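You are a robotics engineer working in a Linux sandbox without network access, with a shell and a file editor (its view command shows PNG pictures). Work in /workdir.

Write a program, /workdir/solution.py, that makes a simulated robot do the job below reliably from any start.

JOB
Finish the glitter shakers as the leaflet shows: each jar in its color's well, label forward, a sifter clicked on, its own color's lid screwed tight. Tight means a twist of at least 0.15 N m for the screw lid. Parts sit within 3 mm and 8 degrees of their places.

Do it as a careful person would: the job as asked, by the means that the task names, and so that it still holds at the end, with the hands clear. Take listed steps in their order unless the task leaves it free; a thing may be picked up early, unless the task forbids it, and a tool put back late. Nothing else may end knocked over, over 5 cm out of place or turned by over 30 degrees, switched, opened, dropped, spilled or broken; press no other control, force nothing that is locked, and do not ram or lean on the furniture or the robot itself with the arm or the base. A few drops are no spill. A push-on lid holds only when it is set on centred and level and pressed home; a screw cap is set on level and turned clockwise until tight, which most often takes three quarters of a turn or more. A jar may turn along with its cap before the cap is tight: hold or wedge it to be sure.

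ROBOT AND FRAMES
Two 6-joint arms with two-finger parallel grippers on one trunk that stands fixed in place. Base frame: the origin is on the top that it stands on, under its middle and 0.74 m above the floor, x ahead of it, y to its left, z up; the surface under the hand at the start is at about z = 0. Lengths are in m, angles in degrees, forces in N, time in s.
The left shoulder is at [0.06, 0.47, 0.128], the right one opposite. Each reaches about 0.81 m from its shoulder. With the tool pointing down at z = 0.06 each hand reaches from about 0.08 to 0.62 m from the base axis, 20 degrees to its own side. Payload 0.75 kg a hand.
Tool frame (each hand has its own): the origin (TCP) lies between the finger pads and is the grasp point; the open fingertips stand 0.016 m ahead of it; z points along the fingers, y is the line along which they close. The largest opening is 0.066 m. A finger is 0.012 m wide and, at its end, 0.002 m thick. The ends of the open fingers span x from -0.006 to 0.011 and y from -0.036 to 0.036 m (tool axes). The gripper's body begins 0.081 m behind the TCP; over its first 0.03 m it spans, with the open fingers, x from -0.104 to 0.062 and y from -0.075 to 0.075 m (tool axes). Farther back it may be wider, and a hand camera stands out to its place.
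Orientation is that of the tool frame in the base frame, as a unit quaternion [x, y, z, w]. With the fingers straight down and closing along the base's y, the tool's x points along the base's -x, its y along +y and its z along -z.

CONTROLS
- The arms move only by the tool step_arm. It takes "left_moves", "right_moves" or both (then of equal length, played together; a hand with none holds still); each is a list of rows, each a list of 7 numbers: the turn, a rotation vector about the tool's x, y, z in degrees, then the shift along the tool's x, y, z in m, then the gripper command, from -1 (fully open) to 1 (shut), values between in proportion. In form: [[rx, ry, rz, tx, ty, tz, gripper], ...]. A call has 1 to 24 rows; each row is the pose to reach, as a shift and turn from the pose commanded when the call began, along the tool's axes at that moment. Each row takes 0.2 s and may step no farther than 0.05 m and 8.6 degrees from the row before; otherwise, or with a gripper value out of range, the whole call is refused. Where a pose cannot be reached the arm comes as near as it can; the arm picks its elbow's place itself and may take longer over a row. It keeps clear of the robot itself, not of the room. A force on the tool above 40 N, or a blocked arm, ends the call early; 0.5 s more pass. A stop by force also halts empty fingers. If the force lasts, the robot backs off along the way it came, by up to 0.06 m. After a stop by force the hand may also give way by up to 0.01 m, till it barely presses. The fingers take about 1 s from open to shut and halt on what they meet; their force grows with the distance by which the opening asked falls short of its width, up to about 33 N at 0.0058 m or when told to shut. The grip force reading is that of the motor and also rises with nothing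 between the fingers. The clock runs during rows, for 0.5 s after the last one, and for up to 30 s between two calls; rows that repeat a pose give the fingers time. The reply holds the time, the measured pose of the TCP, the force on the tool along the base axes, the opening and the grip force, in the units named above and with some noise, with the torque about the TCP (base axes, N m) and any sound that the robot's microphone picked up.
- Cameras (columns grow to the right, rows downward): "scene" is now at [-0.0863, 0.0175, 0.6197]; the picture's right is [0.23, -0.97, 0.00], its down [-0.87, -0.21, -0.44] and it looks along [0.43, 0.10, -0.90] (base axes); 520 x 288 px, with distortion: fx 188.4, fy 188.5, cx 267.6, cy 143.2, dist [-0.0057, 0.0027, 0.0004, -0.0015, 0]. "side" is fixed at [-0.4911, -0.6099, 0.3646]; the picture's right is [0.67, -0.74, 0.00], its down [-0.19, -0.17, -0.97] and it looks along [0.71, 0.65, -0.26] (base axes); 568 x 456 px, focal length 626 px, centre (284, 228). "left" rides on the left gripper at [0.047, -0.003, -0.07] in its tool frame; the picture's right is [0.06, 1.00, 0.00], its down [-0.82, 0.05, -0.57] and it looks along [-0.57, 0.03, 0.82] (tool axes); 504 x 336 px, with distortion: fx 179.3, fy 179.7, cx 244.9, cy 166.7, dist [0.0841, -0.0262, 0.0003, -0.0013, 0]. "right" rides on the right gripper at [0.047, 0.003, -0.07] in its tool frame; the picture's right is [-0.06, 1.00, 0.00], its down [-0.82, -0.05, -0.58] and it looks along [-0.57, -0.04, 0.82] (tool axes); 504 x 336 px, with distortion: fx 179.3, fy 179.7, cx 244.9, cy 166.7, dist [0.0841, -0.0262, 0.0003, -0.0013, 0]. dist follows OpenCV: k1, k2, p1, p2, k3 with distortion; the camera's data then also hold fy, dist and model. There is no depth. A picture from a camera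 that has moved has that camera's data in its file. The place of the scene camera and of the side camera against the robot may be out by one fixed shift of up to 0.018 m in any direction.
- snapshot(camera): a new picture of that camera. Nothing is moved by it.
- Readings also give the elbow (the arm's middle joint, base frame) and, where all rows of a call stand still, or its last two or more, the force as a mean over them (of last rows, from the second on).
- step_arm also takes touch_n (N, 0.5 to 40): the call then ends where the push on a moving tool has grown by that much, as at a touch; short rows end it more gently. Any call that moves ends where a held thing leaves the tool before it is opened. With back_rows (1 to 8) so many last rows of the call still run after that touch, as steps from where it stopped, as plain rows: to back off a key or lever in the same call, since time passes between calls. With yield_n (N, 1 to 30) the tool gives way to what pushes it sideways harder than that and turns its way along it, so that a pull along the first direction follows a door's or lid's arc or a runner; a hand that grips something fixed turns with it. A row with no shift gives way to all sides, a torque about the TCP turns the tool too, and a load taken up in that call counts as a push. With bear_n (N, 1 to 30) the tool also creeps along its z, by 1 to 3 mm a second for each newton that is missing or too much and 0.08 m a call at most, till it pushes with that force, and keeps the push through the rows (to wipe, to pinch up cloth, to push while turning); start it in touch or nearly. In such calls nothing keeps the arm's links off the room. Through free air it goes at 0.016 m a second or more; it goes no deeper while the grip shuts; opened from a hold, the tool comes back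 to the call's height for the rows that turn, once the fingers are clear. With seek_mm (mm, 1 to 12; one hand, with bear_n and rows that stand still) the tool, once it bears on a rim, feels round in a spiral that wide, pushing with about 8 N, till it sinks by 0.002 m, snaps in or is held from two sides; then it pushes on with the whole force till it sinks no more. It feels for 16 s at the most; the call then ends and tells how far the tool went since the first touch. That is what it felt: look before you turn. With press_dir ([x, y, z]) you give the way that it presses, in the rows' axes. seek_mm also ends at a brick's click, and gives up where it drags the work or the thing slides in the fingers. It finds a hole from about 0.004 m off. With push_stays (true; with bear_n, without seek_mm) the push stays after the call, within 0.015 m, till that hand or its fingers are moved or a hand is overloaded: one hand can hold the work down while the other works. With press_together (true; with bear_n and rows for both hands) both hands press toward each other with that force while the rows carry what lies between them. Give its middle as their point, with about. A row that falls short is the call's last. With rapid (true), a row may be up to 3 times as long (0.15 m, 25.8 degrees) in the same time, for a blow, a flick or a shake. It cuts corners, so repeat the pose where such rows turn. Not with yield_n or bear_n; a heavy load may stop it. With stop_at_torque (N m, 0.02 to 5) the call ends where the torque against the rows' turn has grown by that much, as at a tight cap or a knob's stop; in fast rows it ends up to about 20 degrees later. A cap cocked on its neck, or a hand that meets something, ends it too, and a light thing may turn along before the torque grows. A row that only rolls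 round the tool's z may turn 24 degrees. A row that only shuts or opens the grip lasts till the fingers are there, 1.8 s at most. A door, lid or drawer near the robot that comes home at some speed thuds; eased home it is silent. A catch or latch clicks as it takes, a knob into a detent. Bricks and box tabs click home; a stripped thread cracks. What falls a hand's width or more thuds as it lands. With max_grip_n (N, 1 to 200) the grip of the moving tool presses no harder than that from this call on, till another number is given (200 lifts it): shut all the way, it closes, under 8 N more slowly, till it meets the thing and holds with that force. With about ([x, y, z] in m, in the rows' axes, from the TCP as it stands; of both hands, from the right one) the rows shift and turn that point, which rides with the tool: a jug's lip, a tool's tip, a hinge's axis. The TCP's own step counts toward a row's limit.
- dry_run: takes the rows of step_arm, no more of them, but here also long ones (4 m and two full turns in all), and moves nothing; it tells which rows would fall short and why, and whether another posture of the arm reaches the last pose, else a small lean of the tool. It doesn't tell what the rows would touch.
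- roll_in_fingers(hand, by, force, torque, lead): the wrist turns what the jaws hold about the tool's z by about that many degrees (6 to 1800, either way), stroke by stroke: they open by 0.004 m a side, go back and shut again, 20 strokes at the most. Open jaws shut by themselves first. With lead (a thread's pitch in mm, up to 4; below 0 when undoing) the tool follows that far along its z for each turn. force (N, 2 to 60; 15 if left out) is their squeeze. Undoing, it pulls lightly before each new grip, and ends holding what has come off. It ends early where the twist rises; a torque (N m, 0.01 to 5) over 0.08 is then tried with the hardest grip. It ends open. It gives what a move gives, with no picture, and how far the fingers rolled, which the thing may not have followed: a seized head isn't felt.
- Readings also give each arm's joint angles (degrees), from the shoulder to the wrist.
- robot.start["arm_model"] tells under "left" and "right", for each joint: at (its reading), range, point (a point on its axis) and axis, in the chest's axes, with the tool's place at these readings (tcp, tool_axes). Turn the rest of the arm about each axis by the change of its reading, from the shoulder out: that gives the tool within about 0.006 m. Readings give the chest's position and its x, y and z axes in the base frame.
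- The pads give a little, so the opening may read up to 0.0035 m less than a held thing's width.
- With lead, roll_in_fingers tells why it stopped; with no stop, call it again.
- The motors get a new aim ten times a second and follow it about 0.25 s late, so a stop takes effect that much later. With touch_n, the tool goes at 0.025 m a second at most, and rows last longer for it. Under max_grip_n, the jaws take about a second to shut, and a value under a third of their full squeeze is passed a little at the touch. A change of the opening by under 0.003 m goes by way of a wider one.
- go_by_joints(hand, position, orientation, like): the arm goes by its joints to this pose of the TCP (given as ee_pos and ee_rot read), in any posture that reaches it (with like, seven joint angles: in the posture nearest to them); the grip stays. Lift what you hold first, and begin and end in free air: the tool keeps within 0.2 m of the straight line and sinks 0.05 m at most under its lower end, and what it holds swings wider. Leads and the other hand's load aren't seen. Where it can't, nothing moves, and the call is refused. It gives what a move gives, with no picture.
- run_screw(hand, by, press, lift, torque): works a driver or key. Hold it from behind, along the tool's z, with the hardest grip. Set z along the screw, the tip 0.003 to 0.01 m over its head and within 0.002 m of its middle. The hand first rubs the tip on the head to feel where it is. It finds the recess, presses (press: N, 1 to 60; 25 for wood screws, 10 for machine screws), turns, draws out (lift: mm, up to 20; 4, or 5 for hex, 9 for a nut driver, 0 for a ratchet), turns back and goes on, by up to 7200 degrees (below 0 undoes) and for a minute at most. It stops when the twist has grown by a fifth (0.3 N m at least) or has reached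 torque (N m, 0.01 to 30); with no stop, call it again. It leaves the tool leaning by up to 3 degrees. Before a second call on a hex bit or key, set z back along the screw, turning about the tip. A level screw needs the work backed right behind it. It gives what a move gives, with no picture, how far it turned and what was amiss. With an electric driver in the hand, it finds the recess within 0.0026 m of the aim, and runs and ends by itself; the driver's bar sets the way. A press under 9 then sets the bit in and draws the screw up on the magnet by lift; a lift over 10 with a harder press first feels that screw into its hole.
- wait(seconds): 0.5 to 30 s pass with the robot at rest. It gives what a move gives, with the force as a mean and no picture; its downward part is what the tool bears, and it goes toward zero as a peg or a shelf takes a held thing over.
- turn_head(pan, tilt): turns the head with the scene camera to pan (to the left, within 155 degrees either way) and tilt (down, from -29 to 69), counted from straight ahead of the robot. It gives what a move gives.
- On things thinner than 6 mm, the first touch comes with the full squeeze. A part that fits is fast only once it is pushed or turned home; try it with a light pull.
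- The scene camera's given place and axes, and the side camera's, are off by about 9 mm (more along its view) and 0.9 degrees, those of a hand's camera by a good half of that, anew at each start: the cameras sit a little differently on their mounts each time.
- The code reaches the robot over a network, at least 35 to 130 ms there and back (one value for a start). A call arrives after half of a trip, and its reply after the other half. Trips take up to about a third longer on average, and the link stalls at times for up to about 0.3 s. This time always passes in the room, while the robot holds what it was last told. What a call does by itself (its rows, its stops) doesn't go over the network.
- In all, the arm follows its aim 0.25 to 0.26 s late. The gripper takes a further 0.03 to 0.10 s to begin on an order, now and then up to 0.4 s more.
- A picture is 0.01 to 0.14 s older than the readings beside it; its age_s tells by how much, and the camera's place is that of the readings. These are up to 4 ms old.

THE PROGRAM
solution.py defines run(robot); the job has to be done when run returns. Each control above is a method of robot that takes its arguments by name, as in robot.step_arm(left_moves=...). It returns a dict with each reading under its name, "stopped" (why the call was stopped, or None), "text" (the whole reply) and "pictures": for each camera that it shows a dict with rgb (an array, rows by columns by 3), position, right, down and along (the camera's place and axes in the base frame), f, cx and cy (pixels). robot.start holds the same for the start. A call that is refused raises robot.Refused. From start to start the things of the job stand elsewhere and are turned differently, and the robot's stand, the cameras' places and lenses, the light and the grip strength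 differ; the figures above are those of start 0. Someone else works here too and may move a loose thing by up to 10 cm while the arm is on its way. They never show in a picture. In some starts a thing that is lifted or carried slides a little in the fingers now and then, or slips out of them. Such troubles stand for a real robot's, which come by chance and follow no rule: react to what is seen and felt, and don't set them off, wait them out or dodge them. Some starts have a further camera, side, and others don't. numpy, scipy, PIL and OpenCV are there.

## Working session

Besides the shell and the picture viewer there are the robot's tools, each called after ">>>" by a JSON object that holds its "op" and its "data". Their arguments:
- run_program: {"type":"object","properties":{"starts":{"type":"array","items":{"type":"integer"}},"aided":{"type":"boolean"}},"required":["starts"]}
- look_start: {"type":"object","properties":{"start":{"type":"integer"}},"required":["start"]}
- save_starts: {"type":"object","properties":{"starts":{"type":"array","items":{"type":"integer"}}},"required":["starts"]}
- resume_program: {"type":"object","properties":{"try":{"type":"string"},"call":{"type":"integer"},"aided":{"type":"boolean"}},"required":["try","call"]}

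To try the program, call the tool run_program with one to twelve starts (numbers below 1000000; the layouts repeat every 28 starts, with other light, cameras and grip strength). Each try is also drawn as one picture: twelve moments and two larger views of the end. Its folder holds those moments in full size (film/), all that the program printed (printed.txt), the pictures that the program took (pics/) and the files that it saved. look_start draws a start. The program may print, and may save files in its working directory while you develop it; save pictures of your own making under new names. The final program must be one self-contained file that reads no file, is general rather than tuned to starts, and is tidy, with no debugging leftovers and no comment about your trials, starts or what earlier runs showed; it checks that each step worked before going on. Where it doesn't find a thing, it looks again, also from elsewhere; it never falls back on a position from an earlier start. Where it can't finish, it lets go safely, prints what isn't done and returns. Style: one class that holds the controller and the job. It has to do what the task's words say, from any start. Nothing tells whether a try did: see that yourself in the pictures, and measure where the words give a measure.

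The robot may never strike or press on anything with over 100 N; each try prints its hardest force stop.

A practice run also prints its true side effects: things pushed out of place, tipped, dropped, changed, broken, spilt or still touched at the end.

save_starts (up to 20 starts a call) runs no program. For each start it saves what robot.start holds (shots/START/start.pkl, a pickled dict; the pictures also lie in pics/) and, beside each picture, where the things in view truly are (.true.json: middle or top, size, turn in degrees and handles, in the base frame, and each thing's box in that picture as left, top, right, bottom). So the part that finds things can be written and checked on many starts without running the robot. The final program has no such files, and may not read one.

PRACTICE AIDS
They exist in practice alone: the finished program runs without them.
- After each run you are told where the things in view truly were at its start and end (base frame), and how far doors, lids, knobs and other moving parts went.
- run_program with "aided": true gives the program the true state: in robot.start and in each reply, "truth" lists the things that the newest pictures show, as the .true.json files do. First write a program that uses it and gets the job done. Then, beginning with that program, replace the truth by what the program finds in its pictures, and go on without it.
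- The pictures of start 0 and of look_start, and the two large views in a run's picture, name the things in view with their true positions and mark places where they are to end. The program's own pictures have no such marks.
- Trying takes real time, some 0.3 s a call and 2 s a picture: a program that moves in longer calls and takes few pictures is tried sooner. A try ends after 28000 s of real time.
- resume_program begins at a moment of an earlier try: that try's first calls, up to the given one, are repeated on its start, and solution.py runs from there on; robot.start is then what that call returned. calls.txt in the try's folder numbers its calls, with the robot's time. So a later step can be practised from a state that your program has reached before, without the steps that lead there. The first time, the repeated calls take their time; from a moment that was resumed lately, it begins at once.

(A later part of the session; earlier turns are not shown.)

```bash
cd /workdir && cat parts/p7_look.py parts/p8_steps.py parts/p9_job.py
```

```text
    # -- Looking closely, and looking again ----------------------------------------------------

    def locate(self, view, thing, reach):
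        """Fix anew where a thing is, from a close view; False if that doesn't show it within reach."""
        fit = self.fit(view, thing, reach)
        if not fit or fit.merit < (0.5 if thing.kind == "jar" or thing.tip == ON_SIDE else 0.58):
            return False
        doubt = 0.0015 + norm((fit.place - thing.place)[:2])
        self.keep_sighting(view, thing.mark, fit)
        self.adjust()
        self.loosen(thing, doubt)
        self.keep_sighting(view, thing.mark, fit)
        self.adjust()
        self.aim_views([view])
        return True

    def miss(self, thing):
        """A thing isn't where it should be. A part that keeps missing from its seat is searched for elsewhere."""
        thing.missed += 1
        self.misses.append((thing.kind, thing.tip, thing.place))
        if thing.seat is not None and thing.missed > 2:
            self.forget(thing)
        raise Trouble(f"the {thing.kind} isn't where it was", thing.place)

    def is_wrong_way_up(self, view, part):
        """Whether a close view belies which end of a sifter or lid is up: the open one shows the inner edge of its wall."""
        if part.kind == "jar" or part.tip == ON_SIDE:
            return False
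        top = middle_of(part) + UP * HEIGHT[part.kind] / 2
        hollow = agreement(view, ring(RADIUS[part.kind] - 0.0026, 0), top, np.eye(3), 0)
        return hollow > 0.38 if part.tip == UPRIGHT else hollow < 0.2

    def see_load(self, view):
        """Measure how the carried part lies in the fingers, along which it may have slid."""
        arm, (place, axes) = self.arms[view.name], view.tool
        local = Record(**{**vars(view), "place": (view.place - place) @ axes, "axes": axes.T @ view.axes})
        kind, (foot, frame) = arm.load.kind, arm.hold
        edges = silhouette(kind, (local.place - foot) @ frame)
        depths = np.arange(-4, min(1000 * HEIGHT[kind], 28))
        slides = np.array(list(product(np.arange(-4, 5), np.arange(-2, 3) * 0.7, depths))) / 1000
        foot = foot + slides[np.argmax(agreement(local, edges, foot + slides, frame, 1.0) - norm(slides * [25, 25, 5]))]
        edges = silhouette(kind, (local.place - foot) @ frame)
        edges = edges[in_picture(local, drawn(local, edges, foot, frame)[1])]
        if len(edges) > 14:
            fit = fit_outline(local, edges, foot, frame, [0.0015, 0.0005, 0.003, 1e-4, 1e-4, 1e-4])
            if fit.share > 0.45:
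                arm.hold = fit.place, frame

    def lifts_tray(self, hand, part):
        """Whether a tray has come up with a part that sat on its rim."""
        for tray in self.of_kind("tray"):
            if distance_to(solids_of(tray), part.place) < WIDTH[part.kind] / 3:
                view = self.picture(hand)
                edges = self.visible_outline(view, tray)[0]
                edges = edges[norm(edges[:, :3] - (part.place - tray.place) @ axes_of(tray)) < 0.12]
                lifts = np.linspace(0, self.load_pose(hand)[0][2] - part.place[2], 12)
                if len(edges) and np.argmax(agreement(view, edges, tray.place + np.outer(lifts, UP), axes_of(tray), 1)) > 5:
                    return True
        return False

    def look_for_label(self, jar):
        """Look at a jar's sides until it is clear which one bears the label."""
        jar.inspected = True
        yaws = jar.yaw + np.pi / 2 + np.tile(np.arange(12) * np.pi / 6, 2)
        places = jar.place + UP * 0.135 - heading(yaws) * np.repeat([0.1, 0.05], 12)[:, None]
        poses = [(hand, place, axes) for hand in HANDS for place, axes in zip(places, downward(yaws))
                 if self.clearance(hand, place, axes, self.gap(hand)) > 0.015]
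        outward = heading(jar.yaw + np.arange(-1, 3) * np.pi / 2)
        patches = jar.place + outward * JAR_HALF + UP * np.array([0.0175, 0.05])[:, None, None]

        def gain(pose):
            eye = self.camera_on(*pose)[0]
            facing = ((eye - patches[1]) * outward).sum(1) / norm(eye - patches[1])
            seen = ~hidden(eye, patches, self.obstacles([jar, *self.of_kind("tray")])).any(0)
            doubtful = jar.label > jar.label.max() - 0.36
            return np.clip(facing - 0.2, 0, 0.2) @ (seen & doubtful) - 0.05 * norm(pose[1] - self.pose(pose[0])[0])

        for _ in range(4):
            poses.sort(key=gain)
            if self.label_turn(jar) is not None or not poses or gain(poses[-1]) < 0:
                break
            hand, *pose = poses.pop()
            view = self.view_from(hand, pose)
            if not self.locate(view, jar, 0.012):
                self.miss(jar)
            self.read_label(view, jar)

    def look_round(self, spot):
        """Look at the table round a spot from several sides and bring the model up to date."""
        hand = min(HANDS, key=lambda hand: (not self.arms[hand].load, norm(spot - SHOULDER[hand])))
        arm, out = self.arms[hand], spot - SHOULDER[hand]
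        inward, radius = -SIDE[hand] * bearing(out) / DEG, norm(out[:2])
        poses = [station(hand, inward + aside, np.clip(radius + farther, 0.2, 0.44), wrist, 0.19)
                 for aside, farther, wrist in ((0, 0.05, 160), (-8, 0, 90), (0, -0.05, 0), (8, 0, -90))]
        views = [self.view_from(hand, pose) for pose in poses
                 if self.clearance(hand, *pose, OPEN, load=arm.load and (arm.load.kind, arm.hold)) > 0.01]
        self.take_stock(views, np.clip(spot[:2] + np.array([[-0.2], [0.2]]), *TABLE))

    def search(self):
        """Look the whole table over again, from other places each time."""
        self.searches += 1
        height, aside = ((0.24, -20), (0.18, -10), (0.15, 6))[self.searches % 3]
        views = [self.overview(aside)]
        for hand in HANDS:
            views += self.sweep(hand, height, aside)
        self.take_stock(views, TABLE)

    def take_stock(self, views, region):
        """Check the model against new views: what has moved is found again, what has gone is forgotten."""
        if not views:
            return
        for thing in self.of_kind("caddy", "tray"):
            self.check_furniture([view for view, _ in self.best_views(views, [thing])[:2]], thing)
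        for part in self.loose_parts():
            trial = self.examine(views, Record(**vars(part)), [part])
            if trial.seen > 0.5 and trial.merit < 0.9:
                self.forget(part)
            elif trial.merit > 1:
                self.set_place(part, trial.place, part.yaw + wrap(trial.yaw - part.yaw, np.pi / 2), part.tip, 0.005)
        self.sight_all(views, self.loose_parts())
        self.find_parts(views, region, fallen=True)

    def check_furniture(self, views, thing):
        """Find the caddy or a tray again; what sits in the caddy goes with it."""
        views = [view for view in views if self.visible_outline(view, thing)[1] > 0.15]
        if not any(self.locate(view, thing, 0.01) for view in views):
            for fit in filter(None, (self.fit_afar(view, thing, 0.12, np.arange(-40, 41, 2)) for view in views)):
                self.set_place(thing, fit.place * [1, 1, 0], bearing(fit.axes[:, 0]), doubt=0.005)
        if thing is self.caddy:
            for part in [part for kind in KINDS for part in self.of_kind(kind) if part.seat is not None]:
                self.set_place(part, self.seat_of(part.kind, part.seat), self.home_yaws(part)[0], doubt=0.002)

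    # -- Handling the parts --------------------------------------------------------------------

    def lower(self, hand, place, axes, heights):
        """Bring the tool down to these heights over a pose until it is held up; gives its height then."""
        for height in heights:
            self.reach(hand, place + UP * height, axes, free=False)
            if self.pose(hand)[0][2] - place[2] > height + 0.002:
                self.come_to_rest(hand)
            left = self.pose(hand)[0][2] - place[2]
            if left > height + 0.004:
                break
        return left

    def shut_on(self, hand, kind):
        """Shut the fingers; True if they then hold something of that kind's width."""
        self.relax(hand)
        self.set_gap(hand, 0)
        return -0.003 < self.gap(hand) - GRIPPED[kind] < 0.0015

    def approach(self, part, grip):
        """Bring the open fingers round a part; False if a close look shows that this grip no longer suits."""
        hand, hover = grip.hand, HOVER[part.kind]
        self.set_gap(hand, grip.gap)
        place, axes = self.grip_pose(grip, part)
        view = self.view_from(hand, (place + UP * hover, axes))
        if not self.locate(view, part, 0.016):
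            part.spoilt.append((axes[:, 1], grip.height))
            self.miss(part)
        if self.is_wrong_way_up(view, part):
            over = resting(part.kind, UPSIDE_DOWN - part.tip, self.floor_under(part), part.yaw)
            self.set_place(part, over.place, over.yaw, over.tip, 0.003)
            return False
        for thing in self.of_kind("tray") + self.loose_parts():
            if thing is not part and distance_to(solids_of(thing), middle_of(part)) < 0.04:
                self.locate(view, thing, 0.005)
        place, axes = self.grip_pose(grip, part)
        if self.grip_room(hand, part, place, axes, grip.gap) < 0:
            return False
        self.settle(hand, place + UP * hover * 0.8, axes, within=0.001)
        part.spoilt.append((axes[:, 1], grip.height))
        left = self.lower(hand, place, axes, [hover * 0.35, 0.001])
        if left > 0.007 or left > 0.004 and self.lower(hand, place, axes, [-0.003]) > 0.004:
            raise Trouble(f"the fingers met something on their way down to the {part.kind}", part.place)
        self.settle(hand, place, axes, within=0.0005)
        return True

    def take(self, part, grip):
        """Pick a part up."""
        hand, arm = grip.hand, self.arms[grip.hand]
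        if not self.approach(part, grip):
            return
        here, frame = self.pose(hand)
        if not self.shut_on(hand, part.kind):
            self.set_gap(hand, grip.gap)
            raise Trouble(f"the fingers didn't get a good hold of the {part.kind}", part.place)
        arm.load, arm.hold = part, ((part.place - here) @ frame * [1, 0, 1], grip.hold[1])
        arm.pressed = arm.balked = False
        part.label, part.spoilt = np.roll(part.label, -round(grip.turn / (np.pi / 2))), []
        self.rise(hand, 0.015)
        if self.lifts_tray(hand, part):
            self.lower(hand, here, frame, [0.007, 0])
            self.release(hand, part.place, part.yaw + grip.turn, part.tip)
            part.caught = True
            raise Trouble(f"a {part.kind} is stuck fast on a tray's rim", part.place)

    def drag(self, part, hand, place, axes, shift):
        """Draw a part out of a corner with the shut fingertips on its top."""
        before = part.place
        self.locate(self.view_from(hand, (place + UP * 0.04, axes)), part, 0.012)
        place = place + (part.place - before) * [1, 1, 0]
        self.set_gap(hand, 0)
        self.settle(hand, place + UP * 0.015, axes, within=0.001)
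        if self.lower(hand, place, axes, [0.005, -0.004]) < 0.005:
            self.drive(hand, place - UP * 0.004 + np.outer(np.linspace(0.1, 1, 10), shift), np.tile(axes, (10, 1, 1)))
            self.set_place(part, part.place + shift, part.yaw, part.tip)
        self.rise(hand, 0.04)

    def release(self, hand, place, yaw, tip=UPRIGHT, seat=None):
        arm, part = self.arms[hand], self.arms[hand].load
        self.relax(hand)
        arm.load, part.seat, part.inspected, part.missed, self.leeway = None, seat, False, 0, 0.0
        self.set_place(part, place, yaw, tip, 0.003)
        self.set_gap(hand, WIDTH[part.kind] + 0.009)

    def stand(self, hand, stood):
        """Set the carried part down as planned. Held up early at a second spot too, it has slid in the fingers."""
        arm = self.arms[hand]
        self.see_load(self.view_from(hand, tool_for(arm.hold, stood.place + UP * 0.035, axes_of(stood))))
        heights = [0.026, 0.018, 0.01, 0.004, -0.002]
        if self.lower(hand, *tool_for(arm.hold, stood.place, axes_of(stood)), heights) > 0.005 and not arm.balked:
            arm.balked = True
            self.heaps.append(cylinder(middle_of(stood) * [1, 1, 0], 0.02, 0.02))
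            raise Trouble(f"something is in the way of the {stood.kind}", stood.place)
        self.release(hand, stood.place, stood.yaw, stood.tip)
        self.rise(hand, HOVER[stood.kind])

    def line_up(self, hand, index, yaw):
        """Look at the carried part and at its well, jar or sifter; gives the tool's pose where they meet."""
        arm, part = self.arms[hand], self.arms[hand].load
        under = self.caddy if part.kind == "jar" else self.seated(KINDS[KINDS.index(part.kind) - 1], index)
        place, axes = tool_for(arm.hold, self.seat_of(part.kind, index), upright(yaw))
        peeks = [self.raised(hand, place + axes @ np.add(PEEK[part.kind], [0, aside, 0]), axes, 0) for aside in (0, 0.06, -0.06)]
        peeks.sort(key=lambda pose: self.clearance(hand, *pose, self.gap(hand), load=(part.kind, arm.hold)) < 0.004)
        for pose in peeks[:2]:
            view = self.view_from(hand, pose)
            self.see_load(view)
            if self.locate(view, under, 0.005):
                break
            self.check_furniture([view], self.caddy)
            if self.locate(view, under, 0.012):
                break
        else:
            self.miss(under)
        if part.kind == "jar":
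            return tool_for(arm.hold, self.seat_of("jar", index) + UP * WELL_DEPTH, upright(self.home_yaws(part)[0]))
        return tool_for(arm.hold, under.place + UP * HEIGHT[under.kind], upright(yaw))

    def engage(self, hand, index, yaw):
        """Lower the carried part a little way into or over its seat, feeling round if it stands on the rim."""
        arm = self.arms[hand]
        place, axes = self.line_up(hand, index, yaw)
        self.travel(hand, *self.raised(hand, place + UP * 0.018, axes, 0))
        self.reach(hand, *self.raised(hand, place + UP * 0.011, axes, 0))
        arm.pressed, self.sounds = True, ""
        for spot in place + PROBES @ axes.T:
            self.settle(hand, spot + UP * 0.005, axes, arm.hold[0], 0.0005)
            if all(self.lower(hand, spot, axes, [-depth]) < 0.0025 - depth for depth in (0.003, 0.006)):
                return spot, axes
            self.reach(hand, spot + UP * 0.007, axes, free=False)
        raise Trouble(f"the {arm.load.kind} keeps standing on the rim of its seat", self.caddy.place)

    def insert(self, hand, index, yaw):
        """Lower the carried jar to the floor of its well."""
        jar = self.arms[hand].load
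        place, axes = self.engage(hand, index, yaw)
        if self.lower(hand, place, axes, [-0.013, -0.021, -0.002 - WELL_DEPTH]) > 0.005 - WELL_DEPTH:
            raise Trouble(f"the {jar.colour} jar didn't go into its well", self.caddy.place)
        self.release(hand, self.seat_of("jar", index), self.home_yaws(jar)[0], seat=index)
        jar.home = True
        self.rise(hand, HOVER["jar"])

    def click_on(self, hand, index, yaw):
        """Press the carried sifter onto a jar until it snaps, and a little more."""
        sifter = self.arms[hand].load
        place, axes = self.engage(hand, index, yaw)
        for depth in np.arange(0.009, 0.025, 0.003):
            snapped = "snap" in self.sounds
            left = self.lower(hand, place, axes, [-depth])
            if snapped or left + depth > 0.009:
                break
        if "snap" not in self.sounds:
            raise Trouble(f"the sifter didn't click onto the {COLOURS[index]} jar", self.caddy.place)
        self.release(hand, self.seat_of("sifter", index), yaw, seat=index)
        sifter.home = True
        self.rise(hand, HOVER["sifter"])

    def set_on(self, hand, index, yaw):
        """Set the carried lid over the sifter onto its jar's thread."""
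        place, axes = self.engage(hand, index, yaw)
        if self.lower(hand, place, axes, [-0.011, -0.017]) > -0.009:
            raise Trouble(f"the {COLOURS[index]} lid didn't go onto its jar", self.caddy.place)
        self.release(hand, self.load_pose(hand)[0], yaw, seat=index)

    def roll(self, hand, angle, pace, sink=0.0, **stop):
        """Roll the wrist alone, in steps of about that pace, while the tool sinks by that much."""
        arm = self.arms[hand]
        share = np.linspace(0, 1, int(abs(angle) / pace) + 2)[1:]
        rows = np.outer(share, [0, 0, angle / DEG, 0, 0, sink, 0]) + np.eye(7)[6] * arm.grip
        place, axes = forward(arm.aim)[:2]
        aim = inverse(place + axes[:, 2] * sink, axes @ turn(2, angle))
        arm.way[5] = np.sign(angle)
        return self.command(hand, aim, "step_arm", **{hand + "_moves": rows.tolist()}, **stop)

    def wrist_range(self, hand, lid):
        """How far the wrist can roll back and on from where it is, with the fingers round a lid."""
        place, axes = self.pose(hand)
        now = self.read_joints(hand)[5]
        stack = [thing for thing in self.things if thing.seat == lid.seat]
        ends = []
        for end in (JOINT_LOW[5] + 3 * DEG, JOINT_HIGH[5] - 3 * DEG):
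            angles = np.linspace(0, end - now, 30)
            room = self.clearance(hand, np.tile(place, (30, 1)), axes @ turn(2, angles), WIDTH["lid"] + 0.009, stack)
            ends.append(angles[max(np.argmax(np.r_[room < min(0.005, room[0]), True]) - 1, 0)])
        return ends

    def stroke(self, hand, lid, sense):
        """Grip a lid afresh and turn it on (1) or off (-1) as far as the wrist goes; True if it resists twice running."""
        back, on = self.wrist_range(hand, lid)
        self.roll(hand, back if sense > 0 else on, 23 * DEG)
        self.settle(hand, lid.place + UP * (TIP + GRIP_HEIGHTS["lid"][0]), downward(yaw_of(self.pose(hand)[1])))
        if not self.shut_on(hand, "lid"):
            raise Trouble(f"the fingers didn't get a good hold of the {lid.colour} lid", lid.place)
        height, left, stops = self.pose(hand)[0][2], on - back, 0
        while left > 20 * DEG and stops < 2:
            if stops or left == on - back:
                place, axes = self.pose(hand)
                self.reach(hand, place - UP * 0.003, axes, free=False)
            start, angle = self.read_joints(hand)[5], sense * left / np.ceil(left / (92 * DEG))
            stopped = self.roll(hand, angle, 4 * DEG, LEAD * angle, stop_at_torque=TIGHT * (1 if sense > 0 else 1.5))["stopped"]
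            turned = abs(self.read_joints(hand)[5] - start)
            left, lid.turned = left - max(turned, 5 * DEG), lid.turned + sense * turned
            stops = 0 if not stopped else stops + 1 if turned < 15 * DEG else 1
        self.relax(hand)
        self.set_place(lid, lid.place + UP * (self.pose(hand)[0][2] - height), lid.yaw, doubt=0.002)
        self.set_gap(hand, WIDTH["lid"] + 0.009)
        return stops == 2

    def screw(self, hand, lid):
        """Screw a lid tight while the square well holds its jar. One that resists too soon is cocked and starts anew."""
        for _ in range(8):
            if self.stroke(hand, lid, 1):
                if lid.turned > LEAST_TURN:
                    lid.home = True
                    return self.rise(hand, HOVER["lid"])
                self.stroke(hand, lid, -1)
                lid.turned = 0.0
        raise Trouble(f"the {lid.colour} lid doesn't get tight", lid.place)

    def return_to(self, lid):
        """Go on with a lid that sits on its jar but isn't tight."""
        self.tries["lid", lid.seat] += 4
        grips = [grip for hand in HANDS for grip in self.grips(hand, lid, [0])]
        grip = max(grips, key=lambda grip: grip.merit, default=None)
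        if grip and self.approach(lid, grip):
            self.set_gap(grip.hand, WIDTH["lid"] + 0.009)
            self.screw(grip.hand, lid)

    # -- The job -------------------------------------------------------------------------------

    def is_home(self, kind, index):
        return any(part.seat == index and part.home for part in self.of_kind(kind))

    def is_due(self, kind, index):
        return not self.is_home(kind, index) and all(self.is_home(earlier, index) for earlier in KINDS[:KINDS.index(kind)])

    def open_tasks(self):
        """The first kind of part that is still to be put home somewhere, and at which wells."""
        for kind in KINDS:
            wells = [index for index in range(4) if self.is_due(kind, index) and self.tries[kind, index] < 30]
            if wells:
                return kind, wells
        return None

    def fetch(self, kind, wells):
        """Get a part for one of these wells into a hand; the least troublesome goes first."""
        for lid in filter(None, (self.seated(kind, index) for index in wells)):
            return self.return_to(lid)
        choices = [(part, index) for index in wells for part in self.loose_parts()
                   if part.kind == kind and part.colour in (None, COLOURS[index]) and not part.caught]
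        if not choices:
            self.tries.update({(kind, index): 10 for index in wells})
            self.misses = []
            return self.search() if len(self.of_kind(kind)) < 4 else None
        fewest = min(len(part.spoilt) + self.tries[kind, index] // 6 for part, index in choices)
        choices = [(part, index) for part, index in choices if len(part.spoilt) + self.tries[kind, index] // 6 == fewest]
        for part, _ in choices:
            if kind == "jar" and part.tip == UPRIGHT and self.label_turn(part) is None and not part.inspected:
                return self.look_for_label(part)
        direct = [(self.direct_grip(part, index), part, index) for part, index in choices if self.is_ready(part)]
        best = max((choice for choice in direct if choice[0]), default=None,
                   key=lambda choice: choice[0].merit + 0.01 * (choice[0].hand == self.working))
        others = ((self.stopover_grip(part, index), part, index) for part, index in choices)
        grip, part, self.errand = best or next((choice for choice in others if choice[0]), (None, *choices[0]))
        self.tries[kind, self.errand] += 1 if grip else 3
        if grip:
            return self.take(part, grip)
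        drag = self.drag_for(part) if self.leeway else None
        self.leeway = 0.005
        if drag:
            self.drag(part, *drag)
        raise Trouble(f"no hand could get at the {kind}", part.place)

    def is_ready(self, part):
        return part.tip == UPRIGHT and (part.kind != "jar" or self.label_turn(part) is not None)

    def deliver(self, hand, index):
        """Put the carried part home if the hand can; else, or after a vain attempt, set it down for a better grip."""
        arm, part = self.arms[hand], self.arms[hand].load
        self.tries[part.kind, index] += 1
        yaw, merit = self.fitting(hand, part, arm.hold, index, self.home_yaws(part))
        level = arm.hold[1][2, 2] < -np.cos(8 * DEG)
        if (merit < 0 or arm.pressed or not (level and self.is_ready(part) and self.is_due(part.kind, index))
                or self.tries[part.kind, index] % 7 == 0):
            self.put_down(hand, index)
        elif part.kind == "jar":
            self.insert(hand, index, yaw)
        elif part.kind == "sifter":
            self.click_on(hand, index, yaw)
        else:
            self.set_on(hand, index, yaw)
            self.screw(hand, part)

    def put_down(self, hand, index):
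        arm = self.arms[hand]
        stood = self.stopover(hand, arm.load, arm.hold, index)
        if not stood:
            raise Trouble(f"there is no room to set the {arm.load.kind} down", self.caddy.place)
        self.stand(hand, stood)

    def recover(self, trouble):
        """Get the working hand clear of what it was at, and see how things stand now."""
        hand = self.working
        if hand is None:
            return
        arm, spot = self.arms[hand], self.pose(hand)[0] if trouble.spot is None else trouble.spot
        self.call("wait", seconds=1)
        known = len(self.things)
        if arm.load and self.gap(hand) < GRIPPED[arm.load.kind] / 2:
            self.forget(arm.load)
            arm.load = None
        if not arm.load:
            self.relax(hand)
            self.set_gap(hand, max(self.gap(hand), 0.052))
        self.rise(hand, np.clip(0.13 - self.pose(hand)[0][2], 0.02, 0.06))
        if not arm.load:
            self.set_gap(hand, OPEN)
        self.look_round(spot)
        if len(self.things) < known and not arm.load:
            self.search()

    def work(self):
        self.survey()
        trouble = None
        for _ in range(160):
            try:
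                if trouble:
                    trouble, last = None, trouble
                    self.recover(last)
                if self.working and self.arms[self.working].load:
                    self.deliver(self.working, self.errand)
                elif self.open_tasks():
                    self.fetch(*self.open_tasks())
                else:
                    break
            except Trouble as new:
                print(f"Trying again, as {new}.")
                trouble = new

    def finish(self):
        """Leave the hands empty and clear of the work, and tell what isn't done."""
        try:
            if self.working and self.arms[self.working].load:
                self.put_down(self.working, self.errand)
            self.use(None)
        except Trouble as trouble:
            print(f"A hand isn't clear, as {trouble}.")
        undone = [f"the {COLOURS[index]} jar's {kind}" if kind != "jar" else f"the {COLOURS[index]} jar"
                  for kind in KINDS for index in range(4) if not self.is_home(kind, index)]
        print("Not in place: " + ", ".join(undone) + "." if undone else "All four shakers are finished.")


def run(robot):
    job = ShakerJob(robot)
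    try:
        job.work()
    except Trouble as trouble:
        print(f"Giving up, as {trouble}.")
    job.finish()
```

```bash
cd /workdir && cp -r parts parts_017 && cat dev/trace.py
```

```text
def nm(t): return t.kind[:3] + (t.colour or '')[:2] + ('' if not getattr(t, 'tip', 0) else '@%d' % t.tip)
TN = {'jar': 'glitter jar', 'sifter': 'sifter', 'lid': 'screw lid', 'caddy': 'shaker caddy'}
class Traced(ShakerJob):
    def say(s, *a): print('#%d %.0fs' % (len(s.robot.log), s.state['time']), *a, flush=True)
    def true(s, kind, p, flat=False):
        T = [t for t in s.robot.truth or [] if t['name'] == TN[kind]]
        return min(T, key=lambda t: norm((np.array(t['centre']) - p) * [1, 1, 0.3]), default=None)
    def survey(s):
        super().survey(); s.say('survey', [a.fingers_known for a in s.arms.values()], ' '.join('%s(%.0f,%.0f)' % (nm(t), *(t.place[:2] * 1e3)) for t in s.things), 'heaps', len(s.heaps))
    def fit(s, view, thing, reach):
        s.lastfit = super().fit(view, thing, reach); return s.lastfit
    def locate(s, view, thing, reach):
        p = thing.place.copy(); ok = super().locate(view, thing, reach); f = s.lastfit
        s.say('  locate', nm(thing), ok, f and '%.2f' % f.merit, (thing.place - p) * 1e3, 'z %.1f' % (thing.place[2] * 1e3)); return ok
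    def see_load(s, view):
        arm = s.arms[view.name]; h = arm.hold; super().see_load(view); k = arm.hold; s.delta = (k[0] - h[0]) * 1e3
        s.say('  load', 'UNSEEN' if k is h else '', s.delta)
    def line_up(s, hand, index, yaw):
        s.index = index; return super().line_up(hand, index, yaw)
    def offset(s, hand, axes):
        part, index = s.arms[hand].load, s.index; foot, fr = s.load_pose(hand)
        a = s.true(part.kind, foot + UP * HEIGHT[part.kind] / 2)
        under = KINDS[KINDS.index(part.kind) - 1] if part.kind != 'jar' else 'caddy'
        b = s.true(under, s.caddy.place if under == 'caddy' else s.seat_of(under, index) + UP * HEIGHT[under] / 2)
        if a and b:
            c = np.array(b['centre']) + (turn(2, b['yaw'] * DEG) @ well_offset(index) if under == 'caddy' else 0)
            s.say('  TRUE', part.kind, hand, 'off', ((np.array(a['centre']) - c) @ axes)[:2] * 1e3, 'gap %.0f' % ((a['foot_top_z'][0] - b['foot_top_z'][1]) * 1e3), 'tilt', a['tilt'], 'yaw %.0f' % (wrap((a['yaw'] - b['yaw']) * DEG) / DEG) if under == 'caddy' else '', 'load', s.delta)
    def take(s, part, grip):
        s.say('TAKE', nm(part), grip.hand, 'for', s.errand, 'gap %.0f h %.1f pitch %.0f' % (grip.gap * 1e3, grip.height * 1e3, np.arccos(-np.clip(grip.hold[1][2, 2], -1, 1)) / DEG), part.place * 1e3); return super().take(part, grip)
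    def shut_on(s, hand, kind):
        ok = super().shut_on(hand, kind); s.say('  shut', ok, '%.1f' % (s.gap(hand) * 1e3), 'gf %.0f' % s.state[hand + '_grip_force']); return ok
    def lower(s, hand, place, axes, heights):
        if list(heights) == [-0.003] and s.arms[hand].load: s.offset(hand, axes)
        r = super().lower(hand, place, axes, heights); s.say('  lower', np.array(heights) * 1e3, 'off', (s.pose(hand)[0] - place) @ axes * [1e3, 1e3, -1e3], 'Fz %.1f' % s.state[hand + '_wrist_force'][2], 'snap' * ('heard' in s.state['text'])); return r
    def roll(s, hand, angle, pace, *a, **k):
        j = s.read_joints(hand)[5]; r = super().roll(hand, angle, pace, *a, **k)
        s.say('  roll %.0f got %.1f' % (angle / DEG, (s.read_joints(hand)[5] - j) / DEG), 'z %.1f' % (s.pose(hand)[0][2] * 1e3), 'T', np.array(r[hand + '_torque']), 'F', np.array(r[hand + '_wrist_force']), 'gap %.1f' % (s.gap(hand) * 1e3), 'STOP' * bool(r['stopped']), [l for l in r['text'].split('\n') if 'heard' in l] or ''); return r
    def screw(s, hand, lid):
        super().screw(hand, lid); s.say('  TIGHT after %.0f' % (lid.turned / DEG), s.true('lid', lid.place), s.true('caddy', lid.place)); s.last = hand, lid
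    def stand(s, hand, stood): s.say('STAND', nm(stood), stood.place * 1e3); return super().stand(hand, stood)
    def deliver(s, hand, index): s.say('DELIVER', index); return super().deliver(hand, index)
    def look_for_label(s, jar):
        s.say('LABEL', nm(jar), jar.label); super().look_for_label(jar); s.say('  label', jar.label)
    def forget(s, part): s.say('  forget', nm(part)); super().forget(part)
    def take_stock(s, views, region):
        super().take_stock(views, region); s.say('  stock', len(views), ' '.join('%s(%.0f,%.0f)' % (nm(t), *(t.place[:2] * 1e3)) for t in s.loose_parts()))
    def recover(s, trouble):
        s.say('TROUBLE', trouble); s.notes.append('#%d %s' % (len(s.robot.log), trouble))
        if len(s.notes) > MOST_TROUBLES: raise SystemError('too many troubles')
        super().recover(trouble)
    def fetch(s, *a):
        pickle.dump({k: v for k, v in vars(s).items() if k not in ('robot', 'state')}, open('state%04d.pkl' % len(s.robot.log), 'wb'))
        return super().fetch(*a)
MOST_TROUBLES = 8
def main(J):
    J.work(); J.finish()
def run(robot):
    import sys
    so = sys.stdout; sys.stdout = open('out.txt', 'w')
    r = Rec(robot); J = Traced(r); J.notes = []
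    try: main(J)
    except Exception: traceback.print_exc(file=so, limit=-2); traceback.print_exc(file=sys.stdout)
    sys.stdout.close(); sys.stdout = so
    print(sum(t.home for t in J.things), 'home;', '; '.join(J.notes)[:400])
    r.save(errors=J.errors)
```

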